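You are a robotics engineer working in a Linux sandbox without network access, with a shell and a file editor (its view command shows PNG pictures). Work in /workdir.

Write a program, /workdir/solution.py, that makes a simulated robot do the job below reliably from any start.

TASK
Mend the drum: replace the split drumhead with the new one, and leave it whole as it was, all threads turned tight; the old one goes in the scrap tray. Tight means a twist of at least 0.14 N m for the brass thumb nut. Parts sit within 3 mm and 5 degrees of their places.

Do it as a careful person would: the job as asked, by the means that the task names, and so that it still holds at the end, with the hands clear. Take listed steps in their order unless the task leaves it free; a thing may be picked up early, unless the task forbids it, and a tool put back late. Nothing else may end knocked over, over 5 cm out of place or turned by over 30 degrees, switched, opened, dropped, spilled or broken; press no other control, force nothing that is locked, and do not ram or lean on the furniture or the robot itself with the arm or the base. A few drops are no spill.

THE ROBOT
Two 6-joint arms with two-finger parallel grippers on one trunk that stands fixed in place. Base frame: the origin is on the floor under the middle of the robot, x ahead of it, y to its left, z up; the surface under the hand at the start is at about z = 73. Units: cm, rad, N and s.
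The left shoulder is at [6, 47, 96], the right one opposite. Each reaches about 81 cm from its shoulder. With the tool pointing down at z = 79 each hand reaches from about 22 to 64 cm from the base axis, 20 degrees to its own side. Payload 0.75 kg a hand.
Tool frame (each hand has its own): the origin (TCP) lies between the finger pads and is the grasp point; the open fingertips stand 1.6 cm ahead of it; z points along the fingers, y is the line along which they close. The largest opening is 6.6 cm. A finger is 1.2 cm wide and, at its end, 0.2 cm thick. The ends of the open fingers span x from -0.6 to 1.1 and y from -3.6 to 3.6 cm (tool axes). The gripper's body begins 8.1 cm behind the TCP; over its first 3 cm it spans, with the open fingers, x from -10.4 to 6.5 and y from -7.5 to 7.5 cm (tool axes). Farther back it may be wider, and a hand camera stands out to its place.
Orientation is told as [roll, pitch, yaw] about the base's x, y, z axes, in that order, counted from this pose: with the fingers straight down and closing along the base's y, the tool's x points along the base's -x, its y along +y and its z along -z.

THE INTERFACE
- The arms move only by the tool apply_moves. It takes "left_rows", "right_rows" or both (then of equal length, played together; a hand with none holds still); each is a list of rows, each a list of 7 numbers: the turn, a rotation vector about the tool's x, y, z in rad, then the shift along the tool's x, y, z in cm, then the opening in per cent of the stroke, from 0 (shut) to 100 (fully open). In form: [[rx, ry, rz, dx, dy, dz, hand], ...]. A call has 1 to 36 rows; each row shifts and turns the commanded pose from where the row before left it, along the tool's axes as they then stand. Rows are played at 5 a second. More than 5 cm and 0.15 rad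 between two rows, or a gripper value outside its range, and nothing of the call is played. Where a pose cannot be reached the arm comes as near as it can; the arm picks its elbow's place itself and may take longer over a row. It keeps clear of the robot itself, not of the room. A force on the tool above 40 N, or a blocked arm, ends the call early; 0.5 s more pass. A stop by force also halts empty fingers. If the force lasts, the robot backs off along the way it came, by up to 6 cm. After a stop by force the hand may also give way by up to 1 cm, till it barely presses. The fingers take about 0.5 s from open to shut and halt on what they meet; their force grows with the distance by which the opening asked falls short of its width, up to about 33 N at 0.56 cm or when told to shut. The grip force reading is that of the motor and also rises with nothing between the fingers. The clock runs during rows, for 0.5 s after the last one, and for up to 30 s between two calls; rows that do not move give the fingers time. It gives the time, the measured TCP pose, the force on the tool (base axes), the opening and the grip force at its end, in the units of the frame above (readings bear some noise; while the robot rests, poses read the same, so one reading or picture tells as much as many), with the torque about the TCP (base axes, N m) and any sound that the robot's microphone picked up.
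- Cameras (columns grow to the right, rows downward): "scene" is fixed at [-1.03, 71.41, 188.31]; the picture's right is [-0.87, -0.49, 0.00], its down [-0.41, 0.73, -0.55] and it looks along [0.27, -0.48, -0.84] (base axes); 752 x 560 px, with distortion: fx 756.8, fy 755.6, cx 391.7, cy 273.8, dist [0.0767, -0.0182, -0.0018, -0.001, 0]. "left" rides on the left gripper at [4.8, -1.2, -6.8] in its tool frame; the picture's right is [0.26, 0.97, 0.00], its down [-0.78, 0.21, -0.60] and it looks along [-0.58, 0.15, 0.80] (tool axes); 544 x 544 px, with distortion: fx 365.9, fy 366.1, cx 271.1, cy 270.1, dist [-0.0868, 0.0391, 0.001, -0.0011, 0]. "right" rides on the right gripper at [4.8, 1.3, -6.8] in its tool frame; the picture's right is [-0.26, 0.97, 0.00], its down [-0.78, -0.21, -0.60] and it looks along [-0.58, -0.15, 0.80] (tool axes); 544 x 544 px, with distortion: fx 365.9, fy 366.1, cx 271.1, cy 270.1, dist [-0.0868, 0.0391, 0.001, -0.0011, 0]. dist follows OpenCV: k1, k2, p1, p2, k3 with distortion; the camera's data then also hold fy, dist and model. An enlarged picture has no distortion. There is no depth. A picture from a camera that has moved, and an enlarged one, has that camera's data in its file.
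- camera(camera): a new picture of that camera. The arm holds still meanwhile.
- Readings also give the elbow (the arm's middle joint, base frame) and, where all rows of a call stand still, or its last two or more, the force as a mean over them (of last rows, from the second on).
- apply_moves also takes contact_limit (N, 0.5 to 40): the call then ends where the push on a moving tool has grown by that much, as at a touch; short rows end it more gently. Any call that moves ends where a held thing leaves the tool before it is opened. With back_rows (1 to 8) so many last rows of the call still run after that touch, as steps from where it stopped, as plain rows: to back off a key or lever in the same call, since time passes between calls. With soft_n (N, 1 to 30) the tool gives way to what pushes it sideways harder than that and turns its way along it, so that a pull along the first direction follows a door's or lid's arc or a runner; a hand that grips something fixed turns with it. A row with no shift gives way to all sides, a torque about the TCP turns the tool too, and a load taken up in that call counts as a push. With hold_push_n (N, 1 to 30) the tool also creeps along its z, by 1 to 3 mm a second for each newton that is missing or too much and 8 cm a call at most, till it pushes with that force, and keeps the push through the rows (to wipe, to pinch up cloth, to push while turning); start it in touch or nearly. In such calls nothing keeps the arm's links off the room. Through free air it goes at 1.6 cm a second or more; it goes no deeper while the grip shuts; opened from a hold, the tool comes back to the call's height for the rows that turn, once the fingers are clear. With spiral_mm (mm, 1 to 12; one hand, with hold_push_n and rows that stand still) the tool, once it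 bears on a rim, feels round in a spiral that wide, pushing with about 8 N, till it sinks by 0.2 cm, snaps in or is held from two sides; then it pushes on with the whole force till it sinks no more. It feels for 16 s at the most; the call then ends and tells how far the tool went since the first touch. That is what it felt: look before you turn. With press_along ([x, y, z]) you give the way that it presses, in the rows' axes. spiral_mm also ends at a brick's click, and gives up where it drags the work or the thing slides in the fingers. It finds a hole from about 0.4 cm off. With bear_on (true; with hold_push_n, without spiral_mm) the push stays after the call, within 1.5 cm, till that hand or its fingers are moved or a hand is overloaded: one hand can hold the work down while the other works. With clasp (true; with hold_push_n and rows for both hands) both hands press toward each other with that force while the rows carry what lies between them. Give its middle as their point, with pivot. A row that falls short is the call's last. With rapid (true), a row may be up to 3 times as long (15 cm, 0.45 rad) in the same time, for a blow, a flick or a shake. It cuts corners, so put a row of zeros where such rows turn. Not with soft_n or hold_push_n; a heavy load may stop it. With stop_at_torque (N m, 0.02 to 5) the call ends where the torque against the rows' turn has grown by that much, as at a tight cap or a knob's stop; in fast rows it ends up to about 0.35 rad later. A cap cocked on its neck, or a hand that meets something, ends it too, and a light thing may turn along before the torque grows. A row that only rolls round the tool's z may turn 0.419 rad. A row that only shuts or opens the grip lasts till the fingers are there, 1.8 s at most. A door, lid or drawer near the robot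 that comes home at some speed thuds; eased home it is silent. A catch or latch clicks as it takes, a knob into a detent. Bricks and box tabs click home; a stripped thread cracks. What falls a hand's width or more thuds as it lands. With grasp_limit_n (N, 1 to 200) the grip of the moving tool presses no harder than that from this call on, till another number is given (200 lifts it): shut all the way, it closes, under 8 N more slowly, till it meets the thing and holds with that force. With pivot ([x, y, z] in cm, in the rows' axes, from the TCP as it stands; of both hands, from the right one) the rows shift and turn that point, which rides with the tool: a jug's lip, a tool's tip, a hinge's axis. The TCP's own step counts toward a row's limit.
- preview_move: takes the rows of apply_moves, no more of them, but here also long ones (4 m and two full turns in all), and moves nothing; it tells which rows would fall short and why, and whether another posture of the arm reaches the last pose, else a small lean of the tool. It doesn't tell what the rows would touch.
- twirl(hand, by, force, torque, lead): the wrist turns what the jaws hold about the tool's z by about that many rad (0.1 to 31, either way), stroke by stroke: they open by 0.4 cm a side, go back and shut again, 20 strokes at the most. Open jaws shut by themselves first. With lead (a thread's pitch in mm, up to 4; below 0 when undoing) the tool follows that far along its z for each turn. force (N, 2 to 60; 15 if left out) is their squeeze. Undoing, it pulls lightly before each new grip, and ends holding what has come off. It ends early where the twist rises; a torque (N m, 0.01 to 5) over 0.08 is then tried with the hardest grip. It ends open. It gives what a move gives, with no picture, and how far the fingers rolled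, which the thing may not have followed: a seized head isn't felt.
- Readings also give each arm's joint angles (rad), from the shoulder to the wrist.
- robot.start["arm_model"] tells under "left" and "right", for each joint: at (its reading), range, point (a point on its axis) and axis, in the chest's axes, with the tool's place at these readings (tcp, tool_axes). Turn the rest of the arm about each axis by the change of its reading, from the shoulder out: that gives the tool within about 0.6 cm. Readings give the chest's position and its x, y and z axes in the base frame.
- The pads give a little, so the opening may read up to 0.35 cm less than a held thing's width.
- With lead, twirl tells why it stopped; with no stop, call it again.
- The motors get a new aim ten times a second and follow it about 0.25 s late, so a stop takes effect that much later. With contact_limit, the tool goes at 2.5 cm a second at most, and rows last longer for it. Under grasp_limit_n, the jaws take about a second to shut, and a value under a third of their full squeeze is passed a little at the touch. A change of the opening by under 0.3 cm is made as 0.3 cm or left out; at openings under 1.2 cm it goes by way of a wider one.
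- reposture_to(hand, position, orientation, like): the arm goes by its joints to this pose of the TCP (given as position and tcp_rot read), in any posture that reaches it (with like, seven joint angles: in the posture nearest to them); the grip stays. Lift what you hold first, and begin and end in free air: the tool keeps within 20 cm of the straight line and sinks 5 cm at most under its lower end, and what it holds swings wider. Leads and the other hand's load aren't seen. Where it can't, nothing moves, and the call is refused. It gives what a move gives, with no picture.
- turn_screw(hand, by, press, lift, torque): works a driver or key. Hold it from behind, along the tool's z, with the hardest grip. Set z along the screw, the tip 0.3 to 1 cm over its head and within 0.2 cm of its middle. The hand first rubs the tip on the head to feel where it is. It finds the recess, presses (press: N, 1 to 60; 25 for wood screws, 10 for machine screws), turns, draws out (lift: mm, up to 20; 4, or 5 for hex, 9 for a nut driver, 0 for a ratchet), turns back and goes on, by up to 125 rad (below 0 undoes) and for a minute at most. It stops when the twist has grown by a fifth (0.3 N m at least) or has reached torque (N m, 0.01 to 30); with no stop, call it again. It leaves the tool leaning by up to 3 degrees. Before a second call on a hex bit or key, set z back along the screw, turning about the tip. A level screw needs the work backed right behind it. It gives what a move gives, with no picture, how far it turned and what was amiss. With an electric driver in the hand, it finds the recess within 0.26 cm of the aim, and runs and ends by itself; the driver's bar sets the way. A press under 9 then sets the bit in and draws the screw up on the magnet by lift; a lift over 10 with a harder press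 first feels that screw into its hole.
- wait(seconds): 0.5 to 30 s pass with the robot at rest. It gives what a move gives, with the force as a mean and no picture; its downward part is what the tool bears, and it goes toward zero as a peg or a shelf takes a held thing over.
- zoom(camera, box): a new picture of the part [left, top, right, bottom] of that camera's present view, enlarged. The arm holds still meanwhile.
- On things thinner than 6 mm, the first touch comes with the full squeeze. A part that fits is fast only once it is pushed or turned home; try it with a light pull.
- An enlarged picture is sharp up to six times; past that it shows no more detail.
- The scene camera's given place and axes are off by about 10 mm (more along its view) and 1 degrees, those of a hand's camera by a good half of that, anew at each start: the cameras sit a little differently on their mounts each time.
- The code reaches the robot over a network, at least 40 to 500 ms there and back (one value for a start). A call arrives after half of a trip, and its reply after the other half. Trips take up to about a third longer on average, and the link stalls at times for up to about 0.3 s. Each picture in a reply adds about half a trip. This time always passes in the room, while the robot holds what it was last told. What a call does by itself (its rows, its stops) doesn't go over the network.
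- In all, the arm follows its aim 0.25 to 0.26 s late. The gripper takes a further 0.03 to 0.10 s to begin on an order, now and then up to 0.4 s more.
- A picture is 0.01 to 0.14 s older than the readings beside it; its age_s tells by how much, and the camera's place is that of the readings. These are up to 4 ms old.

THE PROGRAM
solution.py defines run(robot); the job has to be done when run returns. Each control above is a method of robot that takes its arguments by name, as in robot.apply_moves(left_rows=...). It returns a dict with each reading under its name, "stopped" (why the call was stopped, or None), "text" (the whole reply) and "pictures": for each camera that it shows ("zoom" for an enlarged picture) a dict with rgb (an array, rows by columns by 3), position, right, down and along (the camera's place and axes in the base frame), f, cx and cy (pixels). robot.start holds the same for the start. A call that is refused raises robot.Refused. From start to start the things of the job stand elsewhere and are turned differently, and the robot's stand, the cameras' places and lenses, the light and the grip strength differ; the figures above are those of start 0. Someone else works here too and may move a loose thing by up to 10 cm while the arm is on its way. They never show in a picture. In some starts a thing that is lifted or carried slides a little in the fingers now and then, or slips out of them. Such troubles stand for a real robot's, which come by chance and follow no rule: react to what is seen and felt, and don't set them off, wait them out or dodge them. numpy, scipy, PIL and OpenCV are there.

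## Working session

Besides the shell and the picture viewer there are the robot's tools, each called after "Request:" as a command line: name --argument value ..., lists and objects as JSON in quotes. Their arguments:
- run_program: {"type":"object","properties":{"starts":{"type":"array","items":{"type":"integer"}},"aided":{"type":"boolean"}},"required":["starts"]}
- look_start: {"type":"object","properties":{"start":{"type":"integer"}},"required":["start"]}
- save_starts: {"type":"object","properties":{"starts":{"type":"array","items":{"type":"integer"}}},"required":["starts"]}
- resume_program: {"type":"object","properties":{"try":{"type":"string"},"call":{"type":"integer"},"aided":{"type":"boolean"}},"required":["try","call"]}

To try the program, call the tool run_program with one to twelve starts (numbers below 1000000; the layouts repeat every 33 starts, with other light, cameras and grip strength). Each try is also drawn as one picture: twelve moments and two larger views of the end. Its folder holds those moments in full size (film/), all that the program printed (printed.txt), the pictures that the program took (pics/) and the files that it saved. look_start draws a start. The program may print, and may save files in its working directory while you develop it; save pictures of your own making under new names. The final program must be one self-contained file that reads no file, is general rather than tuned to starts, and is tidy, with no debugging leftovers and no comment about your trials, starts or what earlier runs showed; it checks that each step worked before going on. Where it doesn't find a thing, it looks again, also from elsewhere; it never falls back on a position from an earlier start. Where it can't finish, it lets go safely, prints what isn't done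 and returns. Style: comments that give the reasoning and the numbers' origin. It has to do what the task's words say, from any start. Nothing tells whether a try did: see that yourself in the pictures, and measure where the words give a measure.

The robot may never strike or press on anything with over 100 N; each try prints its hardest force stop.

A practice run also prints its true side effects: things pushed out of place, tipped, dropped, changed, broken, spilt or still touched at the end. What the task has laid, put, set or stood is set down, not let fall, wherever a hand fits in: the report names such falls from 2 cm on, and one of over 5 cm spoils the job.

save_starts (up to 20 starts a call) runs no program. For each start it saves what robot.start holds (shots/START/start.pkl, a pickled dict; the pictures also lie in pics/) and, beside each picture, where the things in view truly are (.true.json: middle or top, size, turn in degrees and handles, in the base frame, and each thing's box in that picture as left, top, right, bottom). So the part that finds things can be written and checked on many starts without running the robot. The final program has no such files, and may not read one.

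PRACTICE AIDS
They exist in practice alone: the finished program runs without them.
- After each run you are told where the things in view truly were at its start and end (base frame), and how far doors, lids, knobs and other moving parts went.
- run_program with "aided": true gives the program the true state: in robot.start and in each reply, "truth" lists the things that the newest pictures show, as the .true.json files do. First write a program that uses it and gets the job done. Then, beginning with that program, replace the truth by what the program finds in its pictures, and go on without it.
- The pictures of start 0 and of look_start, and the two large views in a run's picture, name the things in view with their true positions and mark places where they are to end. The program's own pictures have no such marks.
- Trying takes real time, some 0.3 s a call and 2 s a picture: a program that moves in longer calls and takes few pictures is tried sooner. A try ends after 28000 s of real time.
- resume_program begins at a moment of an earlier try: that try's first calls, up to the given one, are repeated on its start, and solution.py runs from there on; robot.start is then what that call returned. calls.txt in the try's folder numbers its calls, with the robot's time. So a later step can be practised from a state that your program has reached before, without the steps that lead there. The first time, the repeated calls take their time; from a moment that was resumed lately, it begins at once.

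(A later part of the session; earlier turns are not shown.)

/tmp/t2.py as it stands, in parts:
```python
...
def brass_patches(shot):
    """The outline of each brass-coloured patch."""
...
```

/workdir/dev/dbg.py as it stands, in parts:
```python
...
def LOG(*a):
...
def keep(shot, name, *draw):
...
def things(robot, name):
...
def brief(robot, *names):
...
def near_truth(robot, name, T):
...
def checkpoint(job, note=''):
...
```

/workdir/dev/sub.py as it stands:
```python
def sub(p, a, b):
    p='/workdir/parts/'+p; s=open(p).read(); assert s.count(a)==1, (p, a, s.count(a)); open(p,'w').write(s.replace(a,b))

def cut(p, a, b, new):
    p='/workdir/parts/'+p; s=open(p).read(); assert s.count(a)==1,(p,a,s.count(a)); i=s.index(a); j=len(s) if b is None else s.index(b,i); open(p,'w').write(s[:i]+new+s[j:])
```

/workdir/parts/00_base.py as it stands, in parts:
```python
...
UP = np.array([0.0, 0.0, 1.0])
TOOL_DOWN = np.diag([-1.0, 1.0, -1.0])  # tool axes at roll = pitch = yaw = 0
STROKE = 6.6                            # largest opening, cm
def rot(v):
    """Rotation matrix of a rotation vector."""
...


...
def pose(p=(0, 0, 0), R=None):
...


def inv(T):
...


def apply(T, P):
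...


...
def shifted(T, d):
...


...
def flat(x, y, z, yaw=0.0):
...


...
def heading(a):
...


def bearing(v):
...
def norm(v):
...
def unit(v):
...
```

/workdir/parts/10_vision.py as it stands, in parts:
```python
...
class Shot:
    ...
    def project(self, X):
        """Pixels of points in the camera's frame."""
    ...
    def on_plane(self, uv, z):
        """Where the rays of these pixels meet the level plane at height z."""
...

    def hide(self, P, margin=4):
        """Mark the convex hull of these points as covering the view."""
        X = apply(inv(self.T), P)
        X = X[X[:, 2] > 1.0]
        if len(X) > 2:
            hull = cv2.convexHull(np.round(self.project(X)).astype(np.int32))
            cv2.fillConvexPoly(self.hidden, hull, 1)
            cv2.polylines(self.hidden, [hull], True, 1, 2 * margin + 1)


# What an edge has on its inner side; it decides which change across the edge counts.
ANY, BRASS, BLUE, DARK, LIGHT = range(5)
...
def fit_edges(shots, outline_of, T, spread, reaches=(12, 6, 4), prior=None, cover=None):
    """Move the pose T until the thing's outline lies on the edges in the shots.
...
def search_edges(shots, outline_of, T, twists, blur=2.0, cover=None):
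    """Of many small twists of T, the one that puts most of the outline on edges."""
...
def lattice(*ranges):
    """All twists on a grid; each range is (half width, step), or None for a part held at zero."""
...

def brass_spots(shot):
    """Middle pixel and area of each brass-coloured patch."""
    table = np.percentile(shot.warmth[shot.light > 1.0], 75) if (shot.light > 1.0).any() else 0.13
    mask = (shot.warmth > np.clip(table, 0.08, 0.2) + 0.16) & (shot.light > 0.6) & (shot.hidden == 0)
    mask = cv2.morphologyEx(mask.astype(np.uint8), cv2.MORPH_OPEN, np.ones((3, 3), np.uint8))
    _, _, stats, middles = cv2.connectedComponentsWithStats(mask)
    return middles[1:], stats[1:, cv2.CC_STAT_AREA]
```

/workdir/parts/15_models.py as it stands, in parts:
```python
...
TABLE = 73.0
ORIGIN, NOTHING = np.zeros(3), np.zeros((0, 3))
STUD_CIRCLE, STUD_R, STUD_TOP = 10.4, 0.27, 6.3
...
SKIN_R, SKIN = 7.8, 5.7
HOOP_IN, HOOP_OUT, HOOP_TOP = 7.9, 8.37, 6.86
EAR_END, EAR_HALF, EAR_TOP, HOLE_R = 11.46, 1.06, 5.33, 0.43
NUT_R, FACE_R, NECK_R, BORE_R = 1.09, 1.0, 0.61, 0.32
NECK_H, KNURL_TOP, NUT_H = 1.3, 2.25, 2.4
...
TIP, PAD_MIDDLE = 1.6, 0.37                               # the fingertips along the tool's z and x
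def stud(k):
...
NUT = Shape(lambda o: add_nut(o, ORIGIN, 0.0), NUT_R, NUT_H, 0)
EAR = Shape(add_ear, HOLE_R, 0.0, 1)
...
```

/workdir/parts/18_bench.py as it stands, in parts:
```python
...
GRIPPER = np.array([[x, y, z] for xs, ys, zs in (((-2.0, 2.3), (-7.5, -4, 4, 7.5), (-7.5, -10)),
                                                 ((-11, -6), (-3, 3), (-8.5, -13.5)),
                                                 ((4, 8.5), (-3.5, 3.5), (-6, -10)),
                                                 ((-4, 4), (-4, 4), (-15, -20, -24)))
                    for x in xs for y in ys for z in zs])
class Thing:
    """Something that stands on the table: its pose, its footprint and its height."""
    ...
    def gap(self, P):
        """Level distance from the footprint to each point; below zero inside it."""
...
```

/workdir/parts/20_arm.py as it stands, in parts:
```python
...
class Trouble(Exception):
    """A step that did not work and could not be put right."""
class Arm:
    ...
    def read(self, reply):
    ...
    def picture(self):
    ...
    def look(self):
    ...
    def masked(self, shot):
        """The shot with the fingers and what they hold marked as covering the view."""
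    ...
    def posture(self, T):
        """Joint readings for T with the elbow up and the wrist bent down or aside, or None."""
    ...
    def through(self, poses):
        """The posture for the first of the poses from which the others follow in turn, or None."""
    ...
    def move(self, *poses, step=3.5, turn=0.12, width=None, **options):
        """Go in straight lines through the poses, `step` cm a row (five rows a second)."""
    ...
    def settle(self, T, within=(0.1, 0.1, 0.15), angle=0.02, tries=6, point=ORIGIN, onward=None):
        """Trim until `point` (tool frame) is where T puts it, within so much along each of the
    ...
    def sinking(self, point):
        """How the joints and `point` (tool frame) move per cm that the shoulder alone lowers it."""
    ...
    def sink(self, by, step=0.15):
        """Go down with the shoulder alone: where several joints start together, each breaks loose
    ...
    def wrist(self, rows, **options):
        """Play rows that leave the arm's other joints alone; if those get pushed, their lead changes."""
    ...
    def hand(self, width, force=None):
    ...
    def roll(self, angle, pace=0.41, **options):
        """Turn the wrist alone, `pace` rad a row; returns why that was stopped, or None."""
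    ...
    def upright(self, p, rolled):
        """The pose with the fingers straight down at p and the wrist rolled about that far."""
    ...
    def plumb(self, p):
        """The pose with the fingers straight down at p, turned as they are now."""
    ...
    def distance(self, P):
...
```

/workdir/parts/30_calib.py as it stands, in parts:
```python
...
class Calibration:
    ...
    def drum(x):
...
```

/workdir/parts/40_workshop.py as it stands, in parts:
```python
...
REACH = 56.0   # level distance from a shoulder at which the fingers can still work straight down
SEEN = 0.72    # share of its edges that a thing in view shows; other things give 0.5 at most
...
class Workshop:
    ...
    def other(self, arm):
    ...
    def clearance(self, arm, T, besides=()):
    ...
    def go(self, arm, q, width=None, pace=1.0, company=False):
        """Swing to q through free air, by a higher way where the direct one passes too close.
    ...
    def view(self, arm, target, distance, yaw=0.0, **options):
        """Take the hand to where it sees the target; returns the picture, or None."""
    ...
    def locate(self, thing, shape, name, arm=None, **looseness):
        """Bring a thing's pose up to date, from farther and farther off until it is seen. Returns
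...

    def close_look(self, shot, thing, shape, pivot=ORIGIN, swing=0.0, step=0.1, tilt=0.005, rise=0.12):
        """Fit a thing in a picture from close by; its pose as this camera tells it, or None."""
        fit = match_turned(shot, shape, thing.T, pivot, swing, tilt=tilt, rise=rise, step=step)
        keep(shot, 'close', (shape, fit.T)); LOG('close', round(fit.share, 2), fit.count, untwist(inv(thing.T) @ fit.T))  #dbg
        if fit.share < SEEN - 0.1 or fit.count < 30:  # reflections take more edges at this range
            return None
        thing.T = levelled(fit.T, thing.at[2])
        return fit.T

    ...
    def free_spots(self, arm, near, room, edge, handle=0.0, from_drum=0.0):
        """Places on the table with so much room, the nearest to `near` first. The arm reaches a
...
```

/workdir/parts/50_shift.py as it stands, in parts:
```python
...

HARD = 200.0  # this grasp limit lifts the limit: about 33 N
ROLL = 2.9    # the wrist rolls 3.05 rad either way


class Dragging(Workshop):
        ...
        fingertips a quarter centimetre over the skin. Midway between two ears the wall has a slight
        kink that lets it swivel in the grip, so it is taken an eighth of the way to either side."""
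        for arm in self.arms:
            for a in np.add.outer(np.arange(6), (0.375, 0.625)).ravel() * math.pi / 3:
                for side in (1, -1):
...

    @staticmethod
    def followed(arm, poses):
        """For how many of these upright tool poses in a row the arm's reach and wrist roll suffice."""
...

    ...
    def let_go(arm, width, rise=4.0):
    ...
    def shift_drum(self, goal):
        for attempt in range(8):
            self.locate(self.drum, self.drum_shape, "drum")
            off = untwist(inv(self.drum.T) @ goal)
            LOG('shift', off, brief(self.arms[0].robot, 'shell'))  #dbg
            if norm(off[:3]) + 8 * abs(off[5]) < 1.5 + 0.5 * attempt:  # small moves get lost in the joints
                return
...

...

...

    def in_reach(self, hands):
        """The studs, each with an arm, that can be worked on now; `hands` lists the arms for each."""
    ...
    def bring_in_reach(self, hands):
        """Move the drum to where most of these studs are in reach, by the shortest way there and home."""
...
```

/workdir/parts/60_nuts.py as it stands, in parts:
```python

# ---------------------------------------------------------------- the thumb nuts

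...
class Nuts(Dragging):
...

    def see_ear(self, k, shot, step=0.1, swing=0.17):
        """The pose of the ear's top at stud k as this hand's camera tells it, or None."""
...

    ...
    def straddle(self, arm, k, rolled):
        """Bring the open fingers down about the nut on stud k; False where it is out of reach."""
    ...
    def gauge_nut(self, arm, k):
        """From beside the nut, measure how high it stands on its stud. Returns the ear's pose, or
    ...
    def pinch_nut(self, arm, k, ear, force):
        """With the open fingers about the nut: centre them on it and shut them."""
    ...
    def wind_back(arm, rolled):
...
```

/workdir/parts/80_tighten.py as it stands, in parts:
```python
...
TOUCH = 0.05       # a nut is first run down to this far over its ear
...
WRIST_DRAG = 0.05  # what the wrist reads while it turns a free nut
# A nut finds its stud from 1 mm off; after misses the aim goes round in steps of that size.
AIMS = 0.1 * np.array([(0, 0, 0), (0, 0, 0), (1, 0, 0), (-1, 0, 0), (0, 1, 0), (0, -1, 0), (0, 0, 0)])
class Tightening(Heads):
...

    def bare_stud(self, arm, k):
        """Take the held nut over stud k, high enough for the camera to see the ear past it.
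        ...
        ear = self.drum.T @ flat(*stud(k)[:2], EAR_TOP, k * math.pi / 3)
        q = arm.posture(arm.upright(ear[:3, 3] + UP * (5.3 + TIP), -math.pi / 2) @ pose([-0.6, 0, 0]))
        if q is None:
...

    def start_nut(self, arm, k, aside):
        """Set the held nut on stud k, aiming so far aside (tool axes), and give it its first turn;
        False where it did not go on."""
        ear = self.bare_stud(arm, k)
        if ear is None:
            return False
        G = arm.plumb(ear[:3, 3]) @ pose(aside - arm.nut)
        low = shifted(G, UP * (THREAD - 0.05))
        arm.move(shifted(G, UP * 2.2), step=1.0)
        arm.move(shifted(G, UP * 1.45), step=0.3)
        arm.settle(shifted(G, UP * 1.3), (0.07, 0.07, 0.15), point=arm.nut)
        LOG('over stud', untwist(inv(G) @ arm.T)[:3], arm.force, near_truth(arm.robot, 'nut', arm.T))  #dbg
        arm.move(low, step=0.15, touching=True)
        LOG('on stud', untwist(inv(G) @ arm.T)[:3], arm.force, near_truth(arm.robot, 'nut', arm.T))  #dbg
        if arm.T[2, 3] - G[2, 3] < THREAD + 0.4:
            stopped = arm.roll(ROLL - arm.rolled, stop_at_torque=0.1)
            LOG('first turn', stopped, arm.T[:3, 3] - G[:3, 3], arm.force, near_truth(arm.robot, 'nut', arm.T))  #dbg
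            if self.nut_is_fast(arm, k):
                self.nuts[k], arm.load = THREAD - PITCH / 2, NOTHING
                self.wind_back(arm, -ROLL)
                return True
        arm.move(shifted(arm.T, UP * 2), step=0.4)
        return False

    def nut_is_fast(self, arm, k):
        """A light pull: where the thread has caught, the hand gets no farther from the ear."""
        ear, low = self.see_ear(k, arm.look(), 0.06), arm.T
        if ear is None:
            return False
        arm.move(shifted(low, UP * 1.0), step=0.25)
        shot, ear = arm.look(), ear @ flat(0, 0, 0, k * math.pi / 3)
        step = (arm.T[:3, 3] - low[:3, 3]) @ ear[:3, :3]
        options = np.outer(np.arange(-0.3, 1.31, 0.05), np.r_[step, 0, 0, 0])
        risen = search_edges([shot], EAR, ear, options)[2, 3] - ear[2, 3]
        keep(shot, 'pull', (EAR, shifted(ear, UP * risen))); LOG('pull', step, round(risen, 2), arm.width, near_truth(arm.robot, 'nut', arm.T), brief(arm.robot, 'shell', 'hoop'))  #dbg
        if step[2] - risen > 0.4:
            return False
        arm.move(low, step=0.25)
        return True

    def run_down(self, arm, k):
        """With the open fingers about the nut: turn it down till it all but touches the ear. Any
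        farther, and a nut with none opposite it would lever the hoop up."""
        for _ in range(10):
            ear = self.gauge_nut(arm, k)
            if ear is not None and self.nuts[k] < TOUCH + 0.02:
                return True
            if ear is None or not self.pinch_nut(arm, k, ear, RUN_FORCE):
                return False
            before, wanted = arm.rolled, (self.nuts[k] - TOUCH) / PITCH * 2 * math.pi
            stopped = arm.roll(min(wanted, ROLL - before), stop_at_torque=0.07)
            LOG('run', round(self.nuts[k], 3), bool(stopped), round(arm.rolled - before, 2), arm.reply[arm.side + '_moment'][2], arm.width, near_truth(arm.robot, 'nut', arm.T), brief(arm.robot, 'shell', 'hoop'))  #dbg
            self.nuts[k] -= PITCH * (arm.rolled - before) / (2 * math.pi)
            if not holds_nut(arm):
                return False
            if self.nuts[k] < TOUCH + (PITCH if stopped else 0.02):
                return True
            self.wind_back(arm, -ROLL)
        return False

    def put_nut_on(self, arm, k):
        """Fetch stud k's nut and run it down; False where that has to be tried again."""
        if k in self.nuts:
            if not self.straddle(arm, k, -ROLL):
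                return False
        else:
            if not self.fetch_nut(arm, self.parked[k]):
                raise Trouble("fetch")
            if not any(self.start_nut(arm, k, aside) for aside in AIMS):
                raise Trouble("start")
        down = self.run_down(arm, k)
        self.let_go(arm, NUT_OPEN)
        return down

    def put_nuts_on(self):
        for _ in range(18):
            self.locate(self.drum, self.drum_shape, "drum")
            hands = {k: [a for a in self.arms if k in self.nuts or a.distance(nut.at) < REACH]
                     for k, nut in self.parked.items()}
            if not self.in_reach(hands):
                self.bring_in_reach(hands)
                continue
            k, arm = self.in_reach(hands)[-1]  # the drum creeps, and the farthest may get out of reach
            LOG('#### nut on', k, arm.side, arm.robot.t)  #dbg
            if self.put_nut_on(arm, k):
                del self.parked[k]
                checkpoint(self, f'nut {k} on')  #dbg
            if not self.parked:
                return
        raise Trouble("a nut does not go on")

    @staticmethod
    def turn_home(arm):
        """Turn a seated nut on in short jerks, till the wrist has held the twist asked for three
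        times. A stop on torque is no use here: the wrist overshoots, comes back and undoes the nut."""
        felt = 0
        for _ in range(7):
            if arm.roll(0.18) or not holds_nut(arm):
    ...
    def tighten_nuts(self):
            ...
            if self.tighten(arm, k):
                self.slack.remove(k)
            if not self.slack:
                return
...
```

```bash
cd /workdir && rm -rf /tmp/parts_bak3 && cp -r parts /tmp/parts_bak3 && cat > parts/55_loose.py <<'EOF'


# ---------------------------------------------------------------- nuts off their studs

NUT_OPEN = 3.1                                     # clears the nut's head by half a centimetre
KNURL = (NECK_H + NUT_H) / 2                       # the middle of a nut's head
NUT_GRIP = TIP + 0.85                              # how far the TCP stands over a held nut's foot
LIES_AT = (1.22, math.pi / 2)                      # a fallen nut rests on neck and head, or on its head
LEAN = 0.7                                         # the hand's body then just clears the table
NUT_PARTS = [np.array([heading(a) * r + UP * z for a in np.arange(16) * math.pi / 8 for z in zs])
             for r, zs in ((NECK_R, (0, NECK_H)), (NUT_R, (NECK_H, NUT_H - 0.05)))]


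def holds_nut(arm):
    return 1.85 < arm.width < 2.3


def resting(p, tilt, yaw):
    """The pose of a nut that is tilted toward yaw and rests with its head's middle over p."""
    T = pose(R=rot(UP * yaw) @ rot([0, tilt, 0])) @ pose(-UP * KNURL)
    return shifted(T, p - UP * apply(T, np.vstack(NUT_PARTS))[:, 2].min())


def leaning(nut, yaw, lean, turn):
    """The tool pose that leans toward yaw and has the nut's head 5 mm behind its fingertips."""
    R = rot(UP * yaw) @ rot([0, lean, 0]) @ rot(UP * turn) @ TOOL_DOWN
    return pose(apply(nut, UP * KNURL), R) @ pose([-PAD_MIDDLE, 0, 0.5 - TIP])


def overlap(shot, patch, T):
    """Shift the nut at T level until its silhouette lies on the patch; returns the share that
    the two have in common, and the pose."""
    def middle(mask):
        m = cv2.moments(mask, True)
        return shot.on_plane(np.array([m["m10"], m["m01"]]) / (m["m00"] + 1e-9), apply(T, UP * KNURL)[2])[0]

    T = shifted(T, middle(patch) - apply(T, UP * KNURL))
    for _ in range(2):
        drawn = shot.covered(*(apply(T, part) for part in NUT_PARTS)) & (shot.hidden == 0)
        T = shifted(T, (middle(patch) - middle(drawn)) * drawn.any())
    return (drawn & patch).sum() / (drawn | patch).sum(), T


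class LooseNuts(Dragging):

    def __init__(self, robot):
        super().__init__(robot)
        self.parked = {}  # the nuts that stand on the table, by their studs

    @staticmethod
    def close_on_nut(arm, foot, force):
        """Shut the fingers on the nut whose foot is at that place; they centre it between them."""
        arm.nut = apply(inv(arm.T), foot) * [1, 0, 1]
        arm.hand(0, force)
        return holds_nut(arm)

    @staticmethod
    def held_nut(arm, shot):
        """Whether the hand still holds its nut, and where. The shot must not have the fingers masked."""
        if not holds_nut(arm):
            arm.load = NOTHING
            return False
        nut = arm.T @ pose(arm.nut, TOOL_DOWN)
        found = search_edges([shot], NUT, nut, lattice((0.5, 0.04), (0.12, 0.04), (0.6, 0.04)))
        fit = fit_edges([shot], NUT, found, [0.5, 0.5, 0.5, 0.002, 0.002, 1e-4], (6, 4, 4))
        keep(shot, 'held', (NUT, fit.T)); LOG('held', round(fit.share, 2), fit.count, arm.nut, '->', apply(inv(arm.T), fit.T[:3, 3]))  #dbg
        if fit.share > 0.7:
            arm.nut = apply(inv(arm.T), fit.T[:3, 3])
        arm.load = apply(pose(arm.nut, TOOL_DOWN), np.vstack(NUT_PARTS))
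        return True

    def set_nut_down(self, arm, G):
        """The nut stands on a narrow neck and falls if the hand strains against it, so it is
        barely let touch, and the fingers open slowly."""
        arm.move(shifted(G, UP * 0.7), step=1.0)
        arm.move(shifted(G, -UP * 0.05), step=0.2)
        if arm.T[2, 3] > G[2, 3] + 0.15:
            arm.sink(arm.T[2, 3] - G[2, 3])
        LOG('set down', arm.T[:3, 3] - G[:3, 3], arm.force)  #dbg
        arm.wrist([[0.0] * 6 + [100 * width / STROKE] for width in (2.5, 2.5, 2.5, NUT_OPEN)])
        self.let_go(arm, NUT_OPEN)

    def upright_grip(self, arm, p):
        """The upright tool pose for a nut standing at p that leaves the hand most room, and that room."""
        def room(G):
            return min(self.bench.clearance(apply(G, GRIPPER)), 2.5)
        G = max((arm.upright(p + UP * NUT_GRIP, r) for r in (0, 0.8, -0.8, 1.6, -1.6, 2.4, -2.4)), key=room)
        return G, room(G)

    def note_parked(self, k, nut):
        self.parked[k] = nut
        self.bench.things.append(nut)

    def park_nut(self, arm, k):
        """Stand the held nut, which is stud k's, on a free spot of the table."""
        grips = (self.upright_grip(arm, spot) for spot in self.free_spots(arm, arm.T[:3, 3], 4.2, 4.5, from_drum=7.5))
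        G = next((G for G, room in grips if room > 1.5), None)
        if G is None:
            raise Trouble("there is no room on the table for a nut")
        self.go(arm, arm.posture(shifted(G, UP * 3)))
        if self.held_nut(arm, arm.picture()):
            nut = Thing(flat(G[0, 3], G[1, 3], TABLE), NUT_R, NUT_H)
            self.set_nut_down(arm, arm.plumb(nut.at) @ pose(-arm.nut))
            if self.close_look(arm.look(), nut, NUT, enough=0.75) is not None:
                LOG('stood', nut.at, near_truth(arm.robot, 'nut', nut.T))  #dbg
                self.note_parked(k, nut)
                return
        self.retrieve(k, arm.T[:3, 3])

    def fetch_nut(self, arm, k):
        """Pick stud k's nut off the table. Where that fails, it is looked for and stood up again."""
        nut = self.parked.pop(k)
        self.go(arm, arm.posture(shifted(self.upright_grip(arm, nut.at)[0], UP * 3.5)), NUT_OPEN)
        self.bench.things.remove(nut)
        if self.close_look(arm.look(), nut, NUT, enough=0.75) is not None:
            G = arm.plumb(nut.at + UP * NUT_GRIP)
            arm.move(shifted(G, UP * 1.8), step=1.0)
            arm.settle(shifted(G, UP * 1.8), (0.25, 0.25, 0.5), tries=3)
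            arm.move(G, step=0.6)
            T = self.close_look(arm.look(), nut, NUT, step=0.06, rise=0.15)
            if T is not None:
                arm.settle(arm.plumb(T[:3, 3] + UP * NUT_GRIP) @ pose([-0.14, 0, 0]), (0.08, 0.15, 0.17))
                self.close_on_nut(arm, T[:3, 3], HARD)
            arm.move(shifted(arm.T, UP * 3), step=1.0)
            LOG('fetched', arm.width, near_truth(arm.robot, 'nut', arm.T))  #dbg
            if self.held_nut(arm, arm.picture()):
                return True
        self.retrieve(k, nut.at)
        return False

    def strays(self, shot):
        """The patches in the shot that are nuts, but none of those accounted for; each with the
        place under it, on the table or on the drum's skin."""
        known = [nut.at for nut in self.parked.values()]
        known += [apply(self.drum.T, stud(k) + UP * (EAR_TOP + lift)) for k, lift in self.nuts.items()]
        explained = shot.covered(*(p + NUT_PARTS[1] for p in known))
        for patch in brass_patches(shot):
            if (patch & explained).sum() > 0.15 * patch.sum():
                continue
            share, T = overlap(shot, patch, flat(0, 0, TABLE + SKIN))
            if norm((T[:3, 3] - self.drum.at)[:2]) > HOOP_IN:
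                share, T = overlap(shot, patch, flat(0, 0, TABLE))
            if share > 0.55 and min(arm.distance(T[:3, 3]) for arm in self.arms) < REACH + 12:
                yield T[:3, 3], patch

    def spot_nut(self, near):
        """Look about `near`, then in a ring round it, for a stray nut; returns its place."""
        self.locate(self.drum, self.drum_shape, "drum")
        near = np.r_[near[:2], TABLE]
        for target in [near] + [near + heading(a) * 14 for a in np.arange(4) * math.pi / 2]:
            for arm in sorted(self.arms, key=lambda a: a.distance(target)):
                shot = self.view(arm, target, 36)
                places = [] if shot is None else [p for p, _ in self.strays(shot)]
                if shot is not None: keep(shot, 'spot'); LOG('spot', target, places)  #dbg
                if places:
                    return min(places, key=lambda p: norm(p - near))
        raise Trouble("a nut has got lost")

    def see_nut(self, p):
        """How the stray nut at p rests, from two sides close by: its tilt, yaw and place, or None."""
        arm, views = min(self.arms, key=lambda a: a.distance(p)), []
        for yaw in (0.8, -0.8, 0.0, 1.6, -1.6):
            shots = (self.view(arm, p + UP, distance, yaw) for distance in (16, 21))
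            shot = next((shot for shot in shots if shot is not None), None)
            found = [] if shot is None else [(q, patch) for q, patch in self.strays(shot) if norm(q - p) < 2.5]
            if found:
                p, patch = min(found, key=lambda f: norm(f[0] - p))
                views.append((shot, patch))
                keep(shot, 'stray')  #dbg
            if len(views) == 2:
                break
        else:
            return None
        options = []
        for tilt, yaw in [(0, 0), (math.pi, 0)] + [(t, y) for t in LIES_AT for y in np.arange(48) * math.pi / 24]:
            shares, poses = zip(*(overlap(shot, patch, resting(p, tilt, yaw)) for shot, patch in views))
            A, B = (apply(T, UP * KNURL)[:2] for T in poses)
            options.append((sum(shares) - 0.1 * norm(A - B), tilt, yaw, (*(A + B) / 2, p[2])))
        LOG('see nut', [np.round(o[:3], 2) for o in options[:2]], np.round(max(options)[:3], 2), np.round(max(options)[3], 2), near_truth(arm.robot, 'nut', pose(p)))  #dbg
        _, tilt, yaw, p = max(options)
        return tilt, yaw, np.array(p)

    def way_down(self, arm, G):
        """The posture 5 cm over the tool pose G, or None where the hand has no room or reach there."""
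        if self.bench.clearance(apply(G, GRIPPER)) < 0.6:
            return None
        return arm.through([shifted(G, UP * 5), G])

    def stray_grips(self, tilt, yaw, p):
        """The ways to grip a stray nut across its head, those first that allow most righting."""
        for lean in (LEAN, 0, -LEAN / 2, -LEAN) if tilt else (0, LEAN / 2, LEAN):
            for arm in sorted(self.arms, key=lambda a: a.distance(p)):
                for toward in [yaw] if tilt in LIES_AT else arm.toward(p) + math.pi + np.array([0, 0.8, -0.8, 1.6]):
                    for turn in (0, math.pi):
                        G = leaning(resting(p, tilt, toward), toward, lean, turn)
                        tips = apply(G, [[PAD_MIDDLE, side * 2.2, TIP] for side in (1, -1)])
                        if (p[2] > TABLE or self.bench.room(tips).min() > 0) and self.way_down(arm, G) is not None:
                            yield arm, toward, lean, turn

    def right_nut(self, tilt, yaw, p):
        """Take a stray nut with the hand leaning one way and set it down in the open with the hand
        leaning the other way. From within 0.36 rad of upright it rocks onto its foot; where that
        cannot be reached, it is laid so that it can next time. Returns where it is then."""
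        arm, yaw, lean, turn = next(self.stray_grips(tilt, yaw, p), [None] * 4)
        if arm is None:
            if self.drum.gap(p) > 8:
                raise Trouble("a stray nut cannot be gripped")
            self.shift_drum(shifted(self.drum.T, unit((self.drum.at - p) * [1, 1, 0]) * 6))
            return p
        nut = resting(p, tilt, yaw)
        self.go(arm, self.way_down(arm, leaning(nut, yaw, lean, turn)), 3.6)
        shot = arm.look()
        for q, patch in self.strays(shot):
            if norm(q - p) < 1.5:
                nut = overlap(shot, patch, nut)[1]
        G = leaning(nut, yaw, lean, turn)
        arm.move(shifted(G, UP * 1.5), step=1.0)
        arm.move(G, step=0.4)
        arm.settle(G, (0.2, 0.3, 0.2), point=UP * TIP)
        arm.hand(0, RUN_FORCE)
        arm.move(shifted(arm.T, UP * 5), step=1.0)
        LOG('stray grip', arm.side, tilt, yaw, lean, turn, arm.width, near_truth(arm.robot, 'nut', arm.T))  #dbg
        if not holds_nut(arm):
            return p
        arm.load = apply(inv(G) @ nut, np.vstack(NUT_PARTS))
        least = max(tilt - lean - LEAN, 0.0)
        new_tilt = least if least < 0.25 or tilt == math.pi else tilt
        for spot in self.free_spots(arm, arm.chain.shoulder + heading(0) * 36, 7, 7, from_drum=9)[::7]:
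            for toward in arm.toward(spot) + np.array([1.57, -1.57, 2.4, -2.4]):
                G = leaning(resting(spot, new_tilt, toward), toward, lean + new_tilt - tilt, turn)
                if self.way_down(arm, G) is not None:
                    self.go(arm, self.way_down(arm, G))
                    self.set_nut_down(arm, G)
                    LOG('stray set', spot, new_tilt, near_truth(arm.robot, 'nut', G))  #dbg
                    return spot
        raise Trouble("there is no room on the table for a nut")

    def retrieve(self, k, near):
        """Find stud k's nut, which has slipped, fallen or been moved, and get it to stand in reach."""
        LOG('!! retrieve', k, near)  #dbg
        for _ in range(7):
            near = self.spot_nut(near)
            rest = self.see_nut(near)
            if rest is None:
                continue
            tilt, _, p = rest
            if (tilt == 0 and p[2] == TABLE and self.bench.room(p) > 2.5
                    and any(a.distance(p) < REACH - 1 and self.upright_grip(a, p)[1] > 1 for a in self.arms)):
                self.note_parked(k, Thing(flat(*p), NUT_R, NUT_H))
                return
            near = self.right_nut(*rest)
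        raise Trouble("a stray nut could not be stood up")
EOF
cat > /tmp/ed.py <<'EOF'
exec(open('/workdir/dev/sub.py').read())
f='10_vision.py'
cut(f, 'def brass_spots(shot):', None, '''def brass_patches(shot):
    """A mask for each brass-coloured patch."""
    table = np.percentile(shot.warmth[shot.light > 1.0], 75) if (shot.light > 1.0).any() else 0.13
    brass = (shot.warmth > np.clip(table, 0.08, 0.2) + 0.14) & (shot.light > 0.5) & (shot.hidden == 0)
    brass = cv2.morphologyEx(brass.astype(np.uint8), cv2.MORPH_OPEN, np.ones((3, 3)))
    return [cv2.drawContours(np.zeros_like(brass), [outline], 0, 1, cv2.FILLED)
            for outline in cv2.findContours(brass, cv2.RETR_EXTERNAL, cv2.CHAIN_APPROX_NONE)[0] if len(outline) > 25]
''')
cut(f, '    def hide(self, P, margin=4):', '# What an edge has', '''    def covered(self, *solids, margin=0):
        """The mask of what these convex solids, each given by its corners, cover in the picture."""
        mask = np.zeros_like(self.hidden)
        for corners in solids:
            X = apply(inv(self.T), corners)
            X = X[X[:, 2] > 1.0]
            if len(X) > 2:
                hull = cv2.convexHull(np.round(self.project(X)).astype(np.int32))
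                cv2.fillConvexPoly(mask, hull, 1)
                cv2.polylines(mask, [hull], True, 1, 2 * margin + 1)
        return mask

    def hide(self, corners, margin=4):
        self.hidden |= self.covered(corners, margin=margin)


''')
f='40_workshop.py'
sub(f, '''swing=0.0, step=0.1, tilt=0.005, rise=0.12):
        """Fit a thing in a picture from close by; its pose as this camera tells it, or None."""''', '''swing=0.0, step=0.1, tilt=0.005, rise=0.12, enough=0.62):
        """Fit a thing in a picture from close by, where reflections take more of its edges; returns
        its pose as this camera tells it, or None."""''')
sub(f, '''if fit.share < SEEN - 0.1 or fit.count < 30:  # reflections take more edges at this range''', '''if fit.share < enough or fit.count < 30:''')
f='50_shift.py'
sub(f, '''HARD = 200.0  # this grasp limit lifts the limit: about 33 N
ROLL = 2.9    # the wrist rolls 3.05 rad either way
''', '''HARD = 200.0    # this grasp limit lifts the limit: about 33 N
RUN_FORCE = 18  # this grip slips on a nut's knurl before the drum starts to turn on the table
ROLL = 2.9      # the wrist rolls 3.05 rad either way
''')
f='60_nuts.py'
cut(f, '# ---------------------------------------------------------------- the thumb nuts', '    def see_ear(', '''# ---------------------------------------------------------------- taking the nuts off

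PITCH = 0.1      # cm a turn, measured
THREAD = 0.6     # a nut is free once it has risen about this far
OVER_EAR = 1.45  # fingertips over the ear while they turn a nut: about level with the hoop's rim


class Nuts(LooseNuts):

''')
cut(f, '''    @staticmethod
    def close_on_nut(''', None, '''    def nut_is_fast(self, arm, k):
        """A light pull on the gripped nut: while its thread holds, the hand gets no farther from the
        ear, and comes down again. A free nut stays lifted. None where the ear is not to be seen."""
        ear, low = self.see_ear(k, arm.look(), 0.06), arm.T
        if ear is None:
            return None
        arm.move(shifted(low, UP * 1.0), step=0.25)
        shot, ear = arm.look(), ear @ flat(0, 0, 0, k * math.pi / 3)
        step = (arm.T[:3, 3] - low[:3, 3]) @ ear[:3, :3]
        options = np.outer(np.arange(-0.3, 1.31, 0.05), np.r_[step, 0, 0, 0])
        risen = search_edges([shot], EAR, ear, options)[2, 3] - ear[2, 3]
        keep(shot, 'pull', (EAR, shifted(ear, UP * risen))); LOG('pull', step, round(risen, 2), arm.width, near_truth(arm.robot, 'nut', arm.T), brief(arm.robot, 'shell'))  #dbg
        if step[2] - risen > 0.4 and holds_nut(arm):
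            return False
        arm.move(low, step=0.25)
        return bool(arm.T[2, 3] < low[2, 3] + 0.3) if holds_nut(arm) else None

    def loosen(self, arm, k):
        """Break the gripped nut loose. Its twist is about what the drum's friction on the table
        holds, so the turn is a jerk, which adds the drum's inertia."""
        for _ in range(3):
            before = self.drum.T
            arm.roll(-0.4)
            if self.see_ear(k, arm.look(), swing=0.49) is None:
                return False
            LOG('   break', round(bearing((inv(before) @ self.drum.T)[:3, 0]), 3), brief(arm.robot, 'shell'))  #dbg
            if bearing((inv(before) @ self.drum.T)[:3, 0]) < 0.15:
                return holds_nut(arm)
        return False

    def unscrew(self, arm, k):
        """With the open fingers about the nut: turn it off its stud and lift it."""
        for _ in range(12):
            ear = self.gauge_nut(arm, k)
            tight = self.nuts[k] < PITCH / 2
            if ear is None or not self.pinch_nut(arm, k, ear, HARD if tight else RUN_FORCE):
                return False
            if tight and not self.loosen(arm, k):
                return False
            if arm.roll(-ROLL - arm.rolled) or not holds_nut(arm):
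                return False
            self.nuts[k] += PITCH * ROLL / math.pi
            if self.nuts[k] > THREAD + PITCH / 2:
                fast = self.nut_is_fast(arm, k)
                if fast is None:
                    return False
                if not fast:
                    del self.nuts[k]
                    arm.move(shifted(arm.T, UP * 2), step=0.5)
                    self.held_nut(arm, arm.picture())
                    return True
            self.wind_back(arm, ROLL)
        return False

    def give_up_on(self, arm, k):
        """After a failure at stud k: let go, and see whether its nut is still on it."""
        LOG('!! give up', k, arm.width)  #dbg
        self.let_go(arm, NUT_OPEN)
        self.locate(self.drum, self.drum_shape, "drum")
        foot = apply(self.drum.T, stud(k) + UP * (EAR_TOP + self.nuts[k]))
        shot = self.view(arm, foot + UP * KNURL, 22) or self.view(self.other(arm), foot, 36)
        head = shot.covered(foot + NUT_PARTS[1])
        if not any((patch & head).sum() > 0.4 * head.sum() for patch in brass_patches(shot)):
            del self.nuts[k]
            self.retrieve(k, foot)

    def take_nuts_off(self):
        for _ in range(20):
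            hands = {k: self.arms for k in self.nuts}
            if not self.in_reach(hands):
                self.bring_in_reach(hands)
                continue
            k, arm = self.in_reach(hands)[0]
            LOG('#### nut', k, arm.side, arm.robot.t)  #dbg
            if not self.straddle(arm, k, ROLL):
                continue
            if not self.unscrew(arm, k):
                self.give_up_on(arm, k)
            elif holds_nut(arm):
                self.park_nut(arm, k)
            else:
                self.retrieve(k, arm.T[:3, 3])
            checkpoint(self, f'nut {k} off')  #dbg
            if not self.nuts:
                return
        raise Trouble("a nut does not come off")
''')
f='80_tighten.py'
cut(f, '# A nut finds its stud from 1 mm off', '    def bare_stud(', '''STUD_FREE = STUD_TOP - EAR_TOP
# A nut finds its stud from 1 mm off; after a miss the aim moves by about that much (tool axes).
AIMS = np.array([(0.04, 0, 0), (0.04, 0, 0), (0.15, 0, 0), (-0.07, 0, 0)])


class Tightening(Heads):

''')
sub(f, '(5.3 + TIP), -math.pi / 2)', '(5.3 + TIP), math.pi / 2)')
cut(f, '    def start_nut(', '    def run_down(', '''    def start_nut(self, arm, k, aside):
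        """Set the held nut on stud k, aiming so far aside, and give it its first turn; False where it
        did not go on. It is first turned backward under a light push: held a little off the wrist's
        axis, it goes round in a small circle and drops on where it has just missed."""
        ear = self.bare_stud(arm, k)
        if ear is None:
            if holds_nut(arm):
                self.locate(self.drum, self.drum_shape, "drum", arm)
            return False

        def height():
            return apply(arm.T, arm.nut)[2] - ear[2, 3]

        top = arm.plumb(ear[:3, 3] + UP * STUD_FREE) @ pose(aside - arm.nut)
        onward = arm.sinking(arm.nut)[1]
        arm.move(shifted(top, -onward * 1.3), step=1.0)
        arm.move(shifted(top, -onward * 0.6), step=0.3)
        arm.settle(shifted(top, -onward * 0.45), (0.06, 0.06, 0.2), point=arm.nut, onward=onward)
        arm.sink(height() - THREAD - 0.1)
        h1, o1 = height(), apply(inv(top), apply(arm.T, arm.nut))[:2] - arm.nut[:2]  #dbg
        arm.roll(-ROLL - arm.rolled, pace=0.25)
        h2 = height()  #dbg
        arm.sink(max(height() - THREAD + 0.1, 0.1))
        LOG('on stud', arm.side, aside[:2], o1, 'h', np.array([h1, h2, height()]), arm.nut, near_truth(arm.robot, 'nut', arm.T))  #dbg
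        if height() < STUD_FREE - 0.1 and holds_nut(arm):
            stopped = arm.roll(ROLL - arm.rolled, stop_at_torque=0.1)
            LOG('first turn', stopped, round(height(), 2), near_truth(arm.robot, 'nut', arm.T))  #dbg
            if self.nut_is_fast(arm, k) is not False and holds_nut(arm):
                self.nuts[k], arm.load = THREAD - PITCH / 2, NOTHING
                self.wind_back(arm, -ROLL)
                return True
        arm.move(shifted(arm.T, UP * 2), step=0.4)
        return False

''')
cut(f, '    def put_nut_on(', '''    @staticmethod
    def turn_home(''', '''    def put_nut_on(self, arm, k):
        """Fetch stud k's nut and run it down; False where that has to be tried again."""
        if k in self.nuts:
            if not self.straddle(arm, k, -ROLL):
                return False
        elif not self.fetch_nut(arm, k):
            return False
        elif not any(holds_nut(arm) and self.start_nut(arm, k, aside) for aside in AIMS):
            if holds_nut(arm):
                self.park_nut(arm, k)  # for a fresh grip
            else:
                self.nuts[k] = THREAD
                self.give_up_on(arm, k)
            return False
        if not self.run_down(arm, k):
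            self.give_up_on(arm, k)
            return False
        self.let_go(arm, NUT_OPEN)
        return True

    def put_nuts_on(self):
        for _ in range(24):
            self.locate(self.drum, self.drum_shape, "drum")
            hands = {k: self.arms for k in self.nuts if self.nuts[k] > TOUCH + PITCH}
            hands.update({k: [a for a in self.arms if a.distance(nut.at) < REACH] for k, nut in self.parked.items()})
            if not hands:
                return
            if not self.in_reach(hands):
                self.bring_in_reach(hands)
                continue
            k, arm = self.in_reach(hands)[-1]  # the drum creeps, and the farthest may get out of reach
            LOG('#### nut on', k, arm.side, arm.robot.t)  #dbg
            self.put_nut_on(arm, k)
            checkpoint(self, f'nut {k} on')  #dbg
        raise Trouble("a nut does not go on")

''')
sub(f, '''        self.locate(self.drum, self.drum_shape, "drum")
        for _ in range(18):
            hands = {k: self.arms for k in self.slack}''', '''        self.locate(self.drum, self.drum_shape, "drum")
        slack = set(range(6))
        for _ in range(18):
            hands = {k: self.arms for k in slack}''')
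sub(f, '''                self.slack.remove(k)
            if not self.slack:''', '''                slack.remove(k)
            if not slack:''')
EOF
python3 /tmp/ed.py && cat dev/build.py
```

```text
import sys,glob,base64,zlib,re
# usage: build.py [dev files...] [checkpoint.pkl]
src=''.join(open(f).read() for f in sorted(glob.glob('/workdir/parts/*.py')))
args=sys.argv[1:]
if args:
    ck=[a for a in args if a.endswith('.pkl')]
    src+=open('/workdir/dev/dbg.py').read()
    src+='\nCK = %r\n'%(base64.b64encode(zlib.compress(open(ck[0],'rb').read())) if ck else None)
    src+=''.join(open(a).read() for a in args if a.endswith('.py'))
else:
    src=''.join(l for l in src.splitlines(True) if not l.rstrip().endswith('#dbg'))
compile(src,'solution.py','exec')
open('/workdir/solution.py','w').write(src)
```

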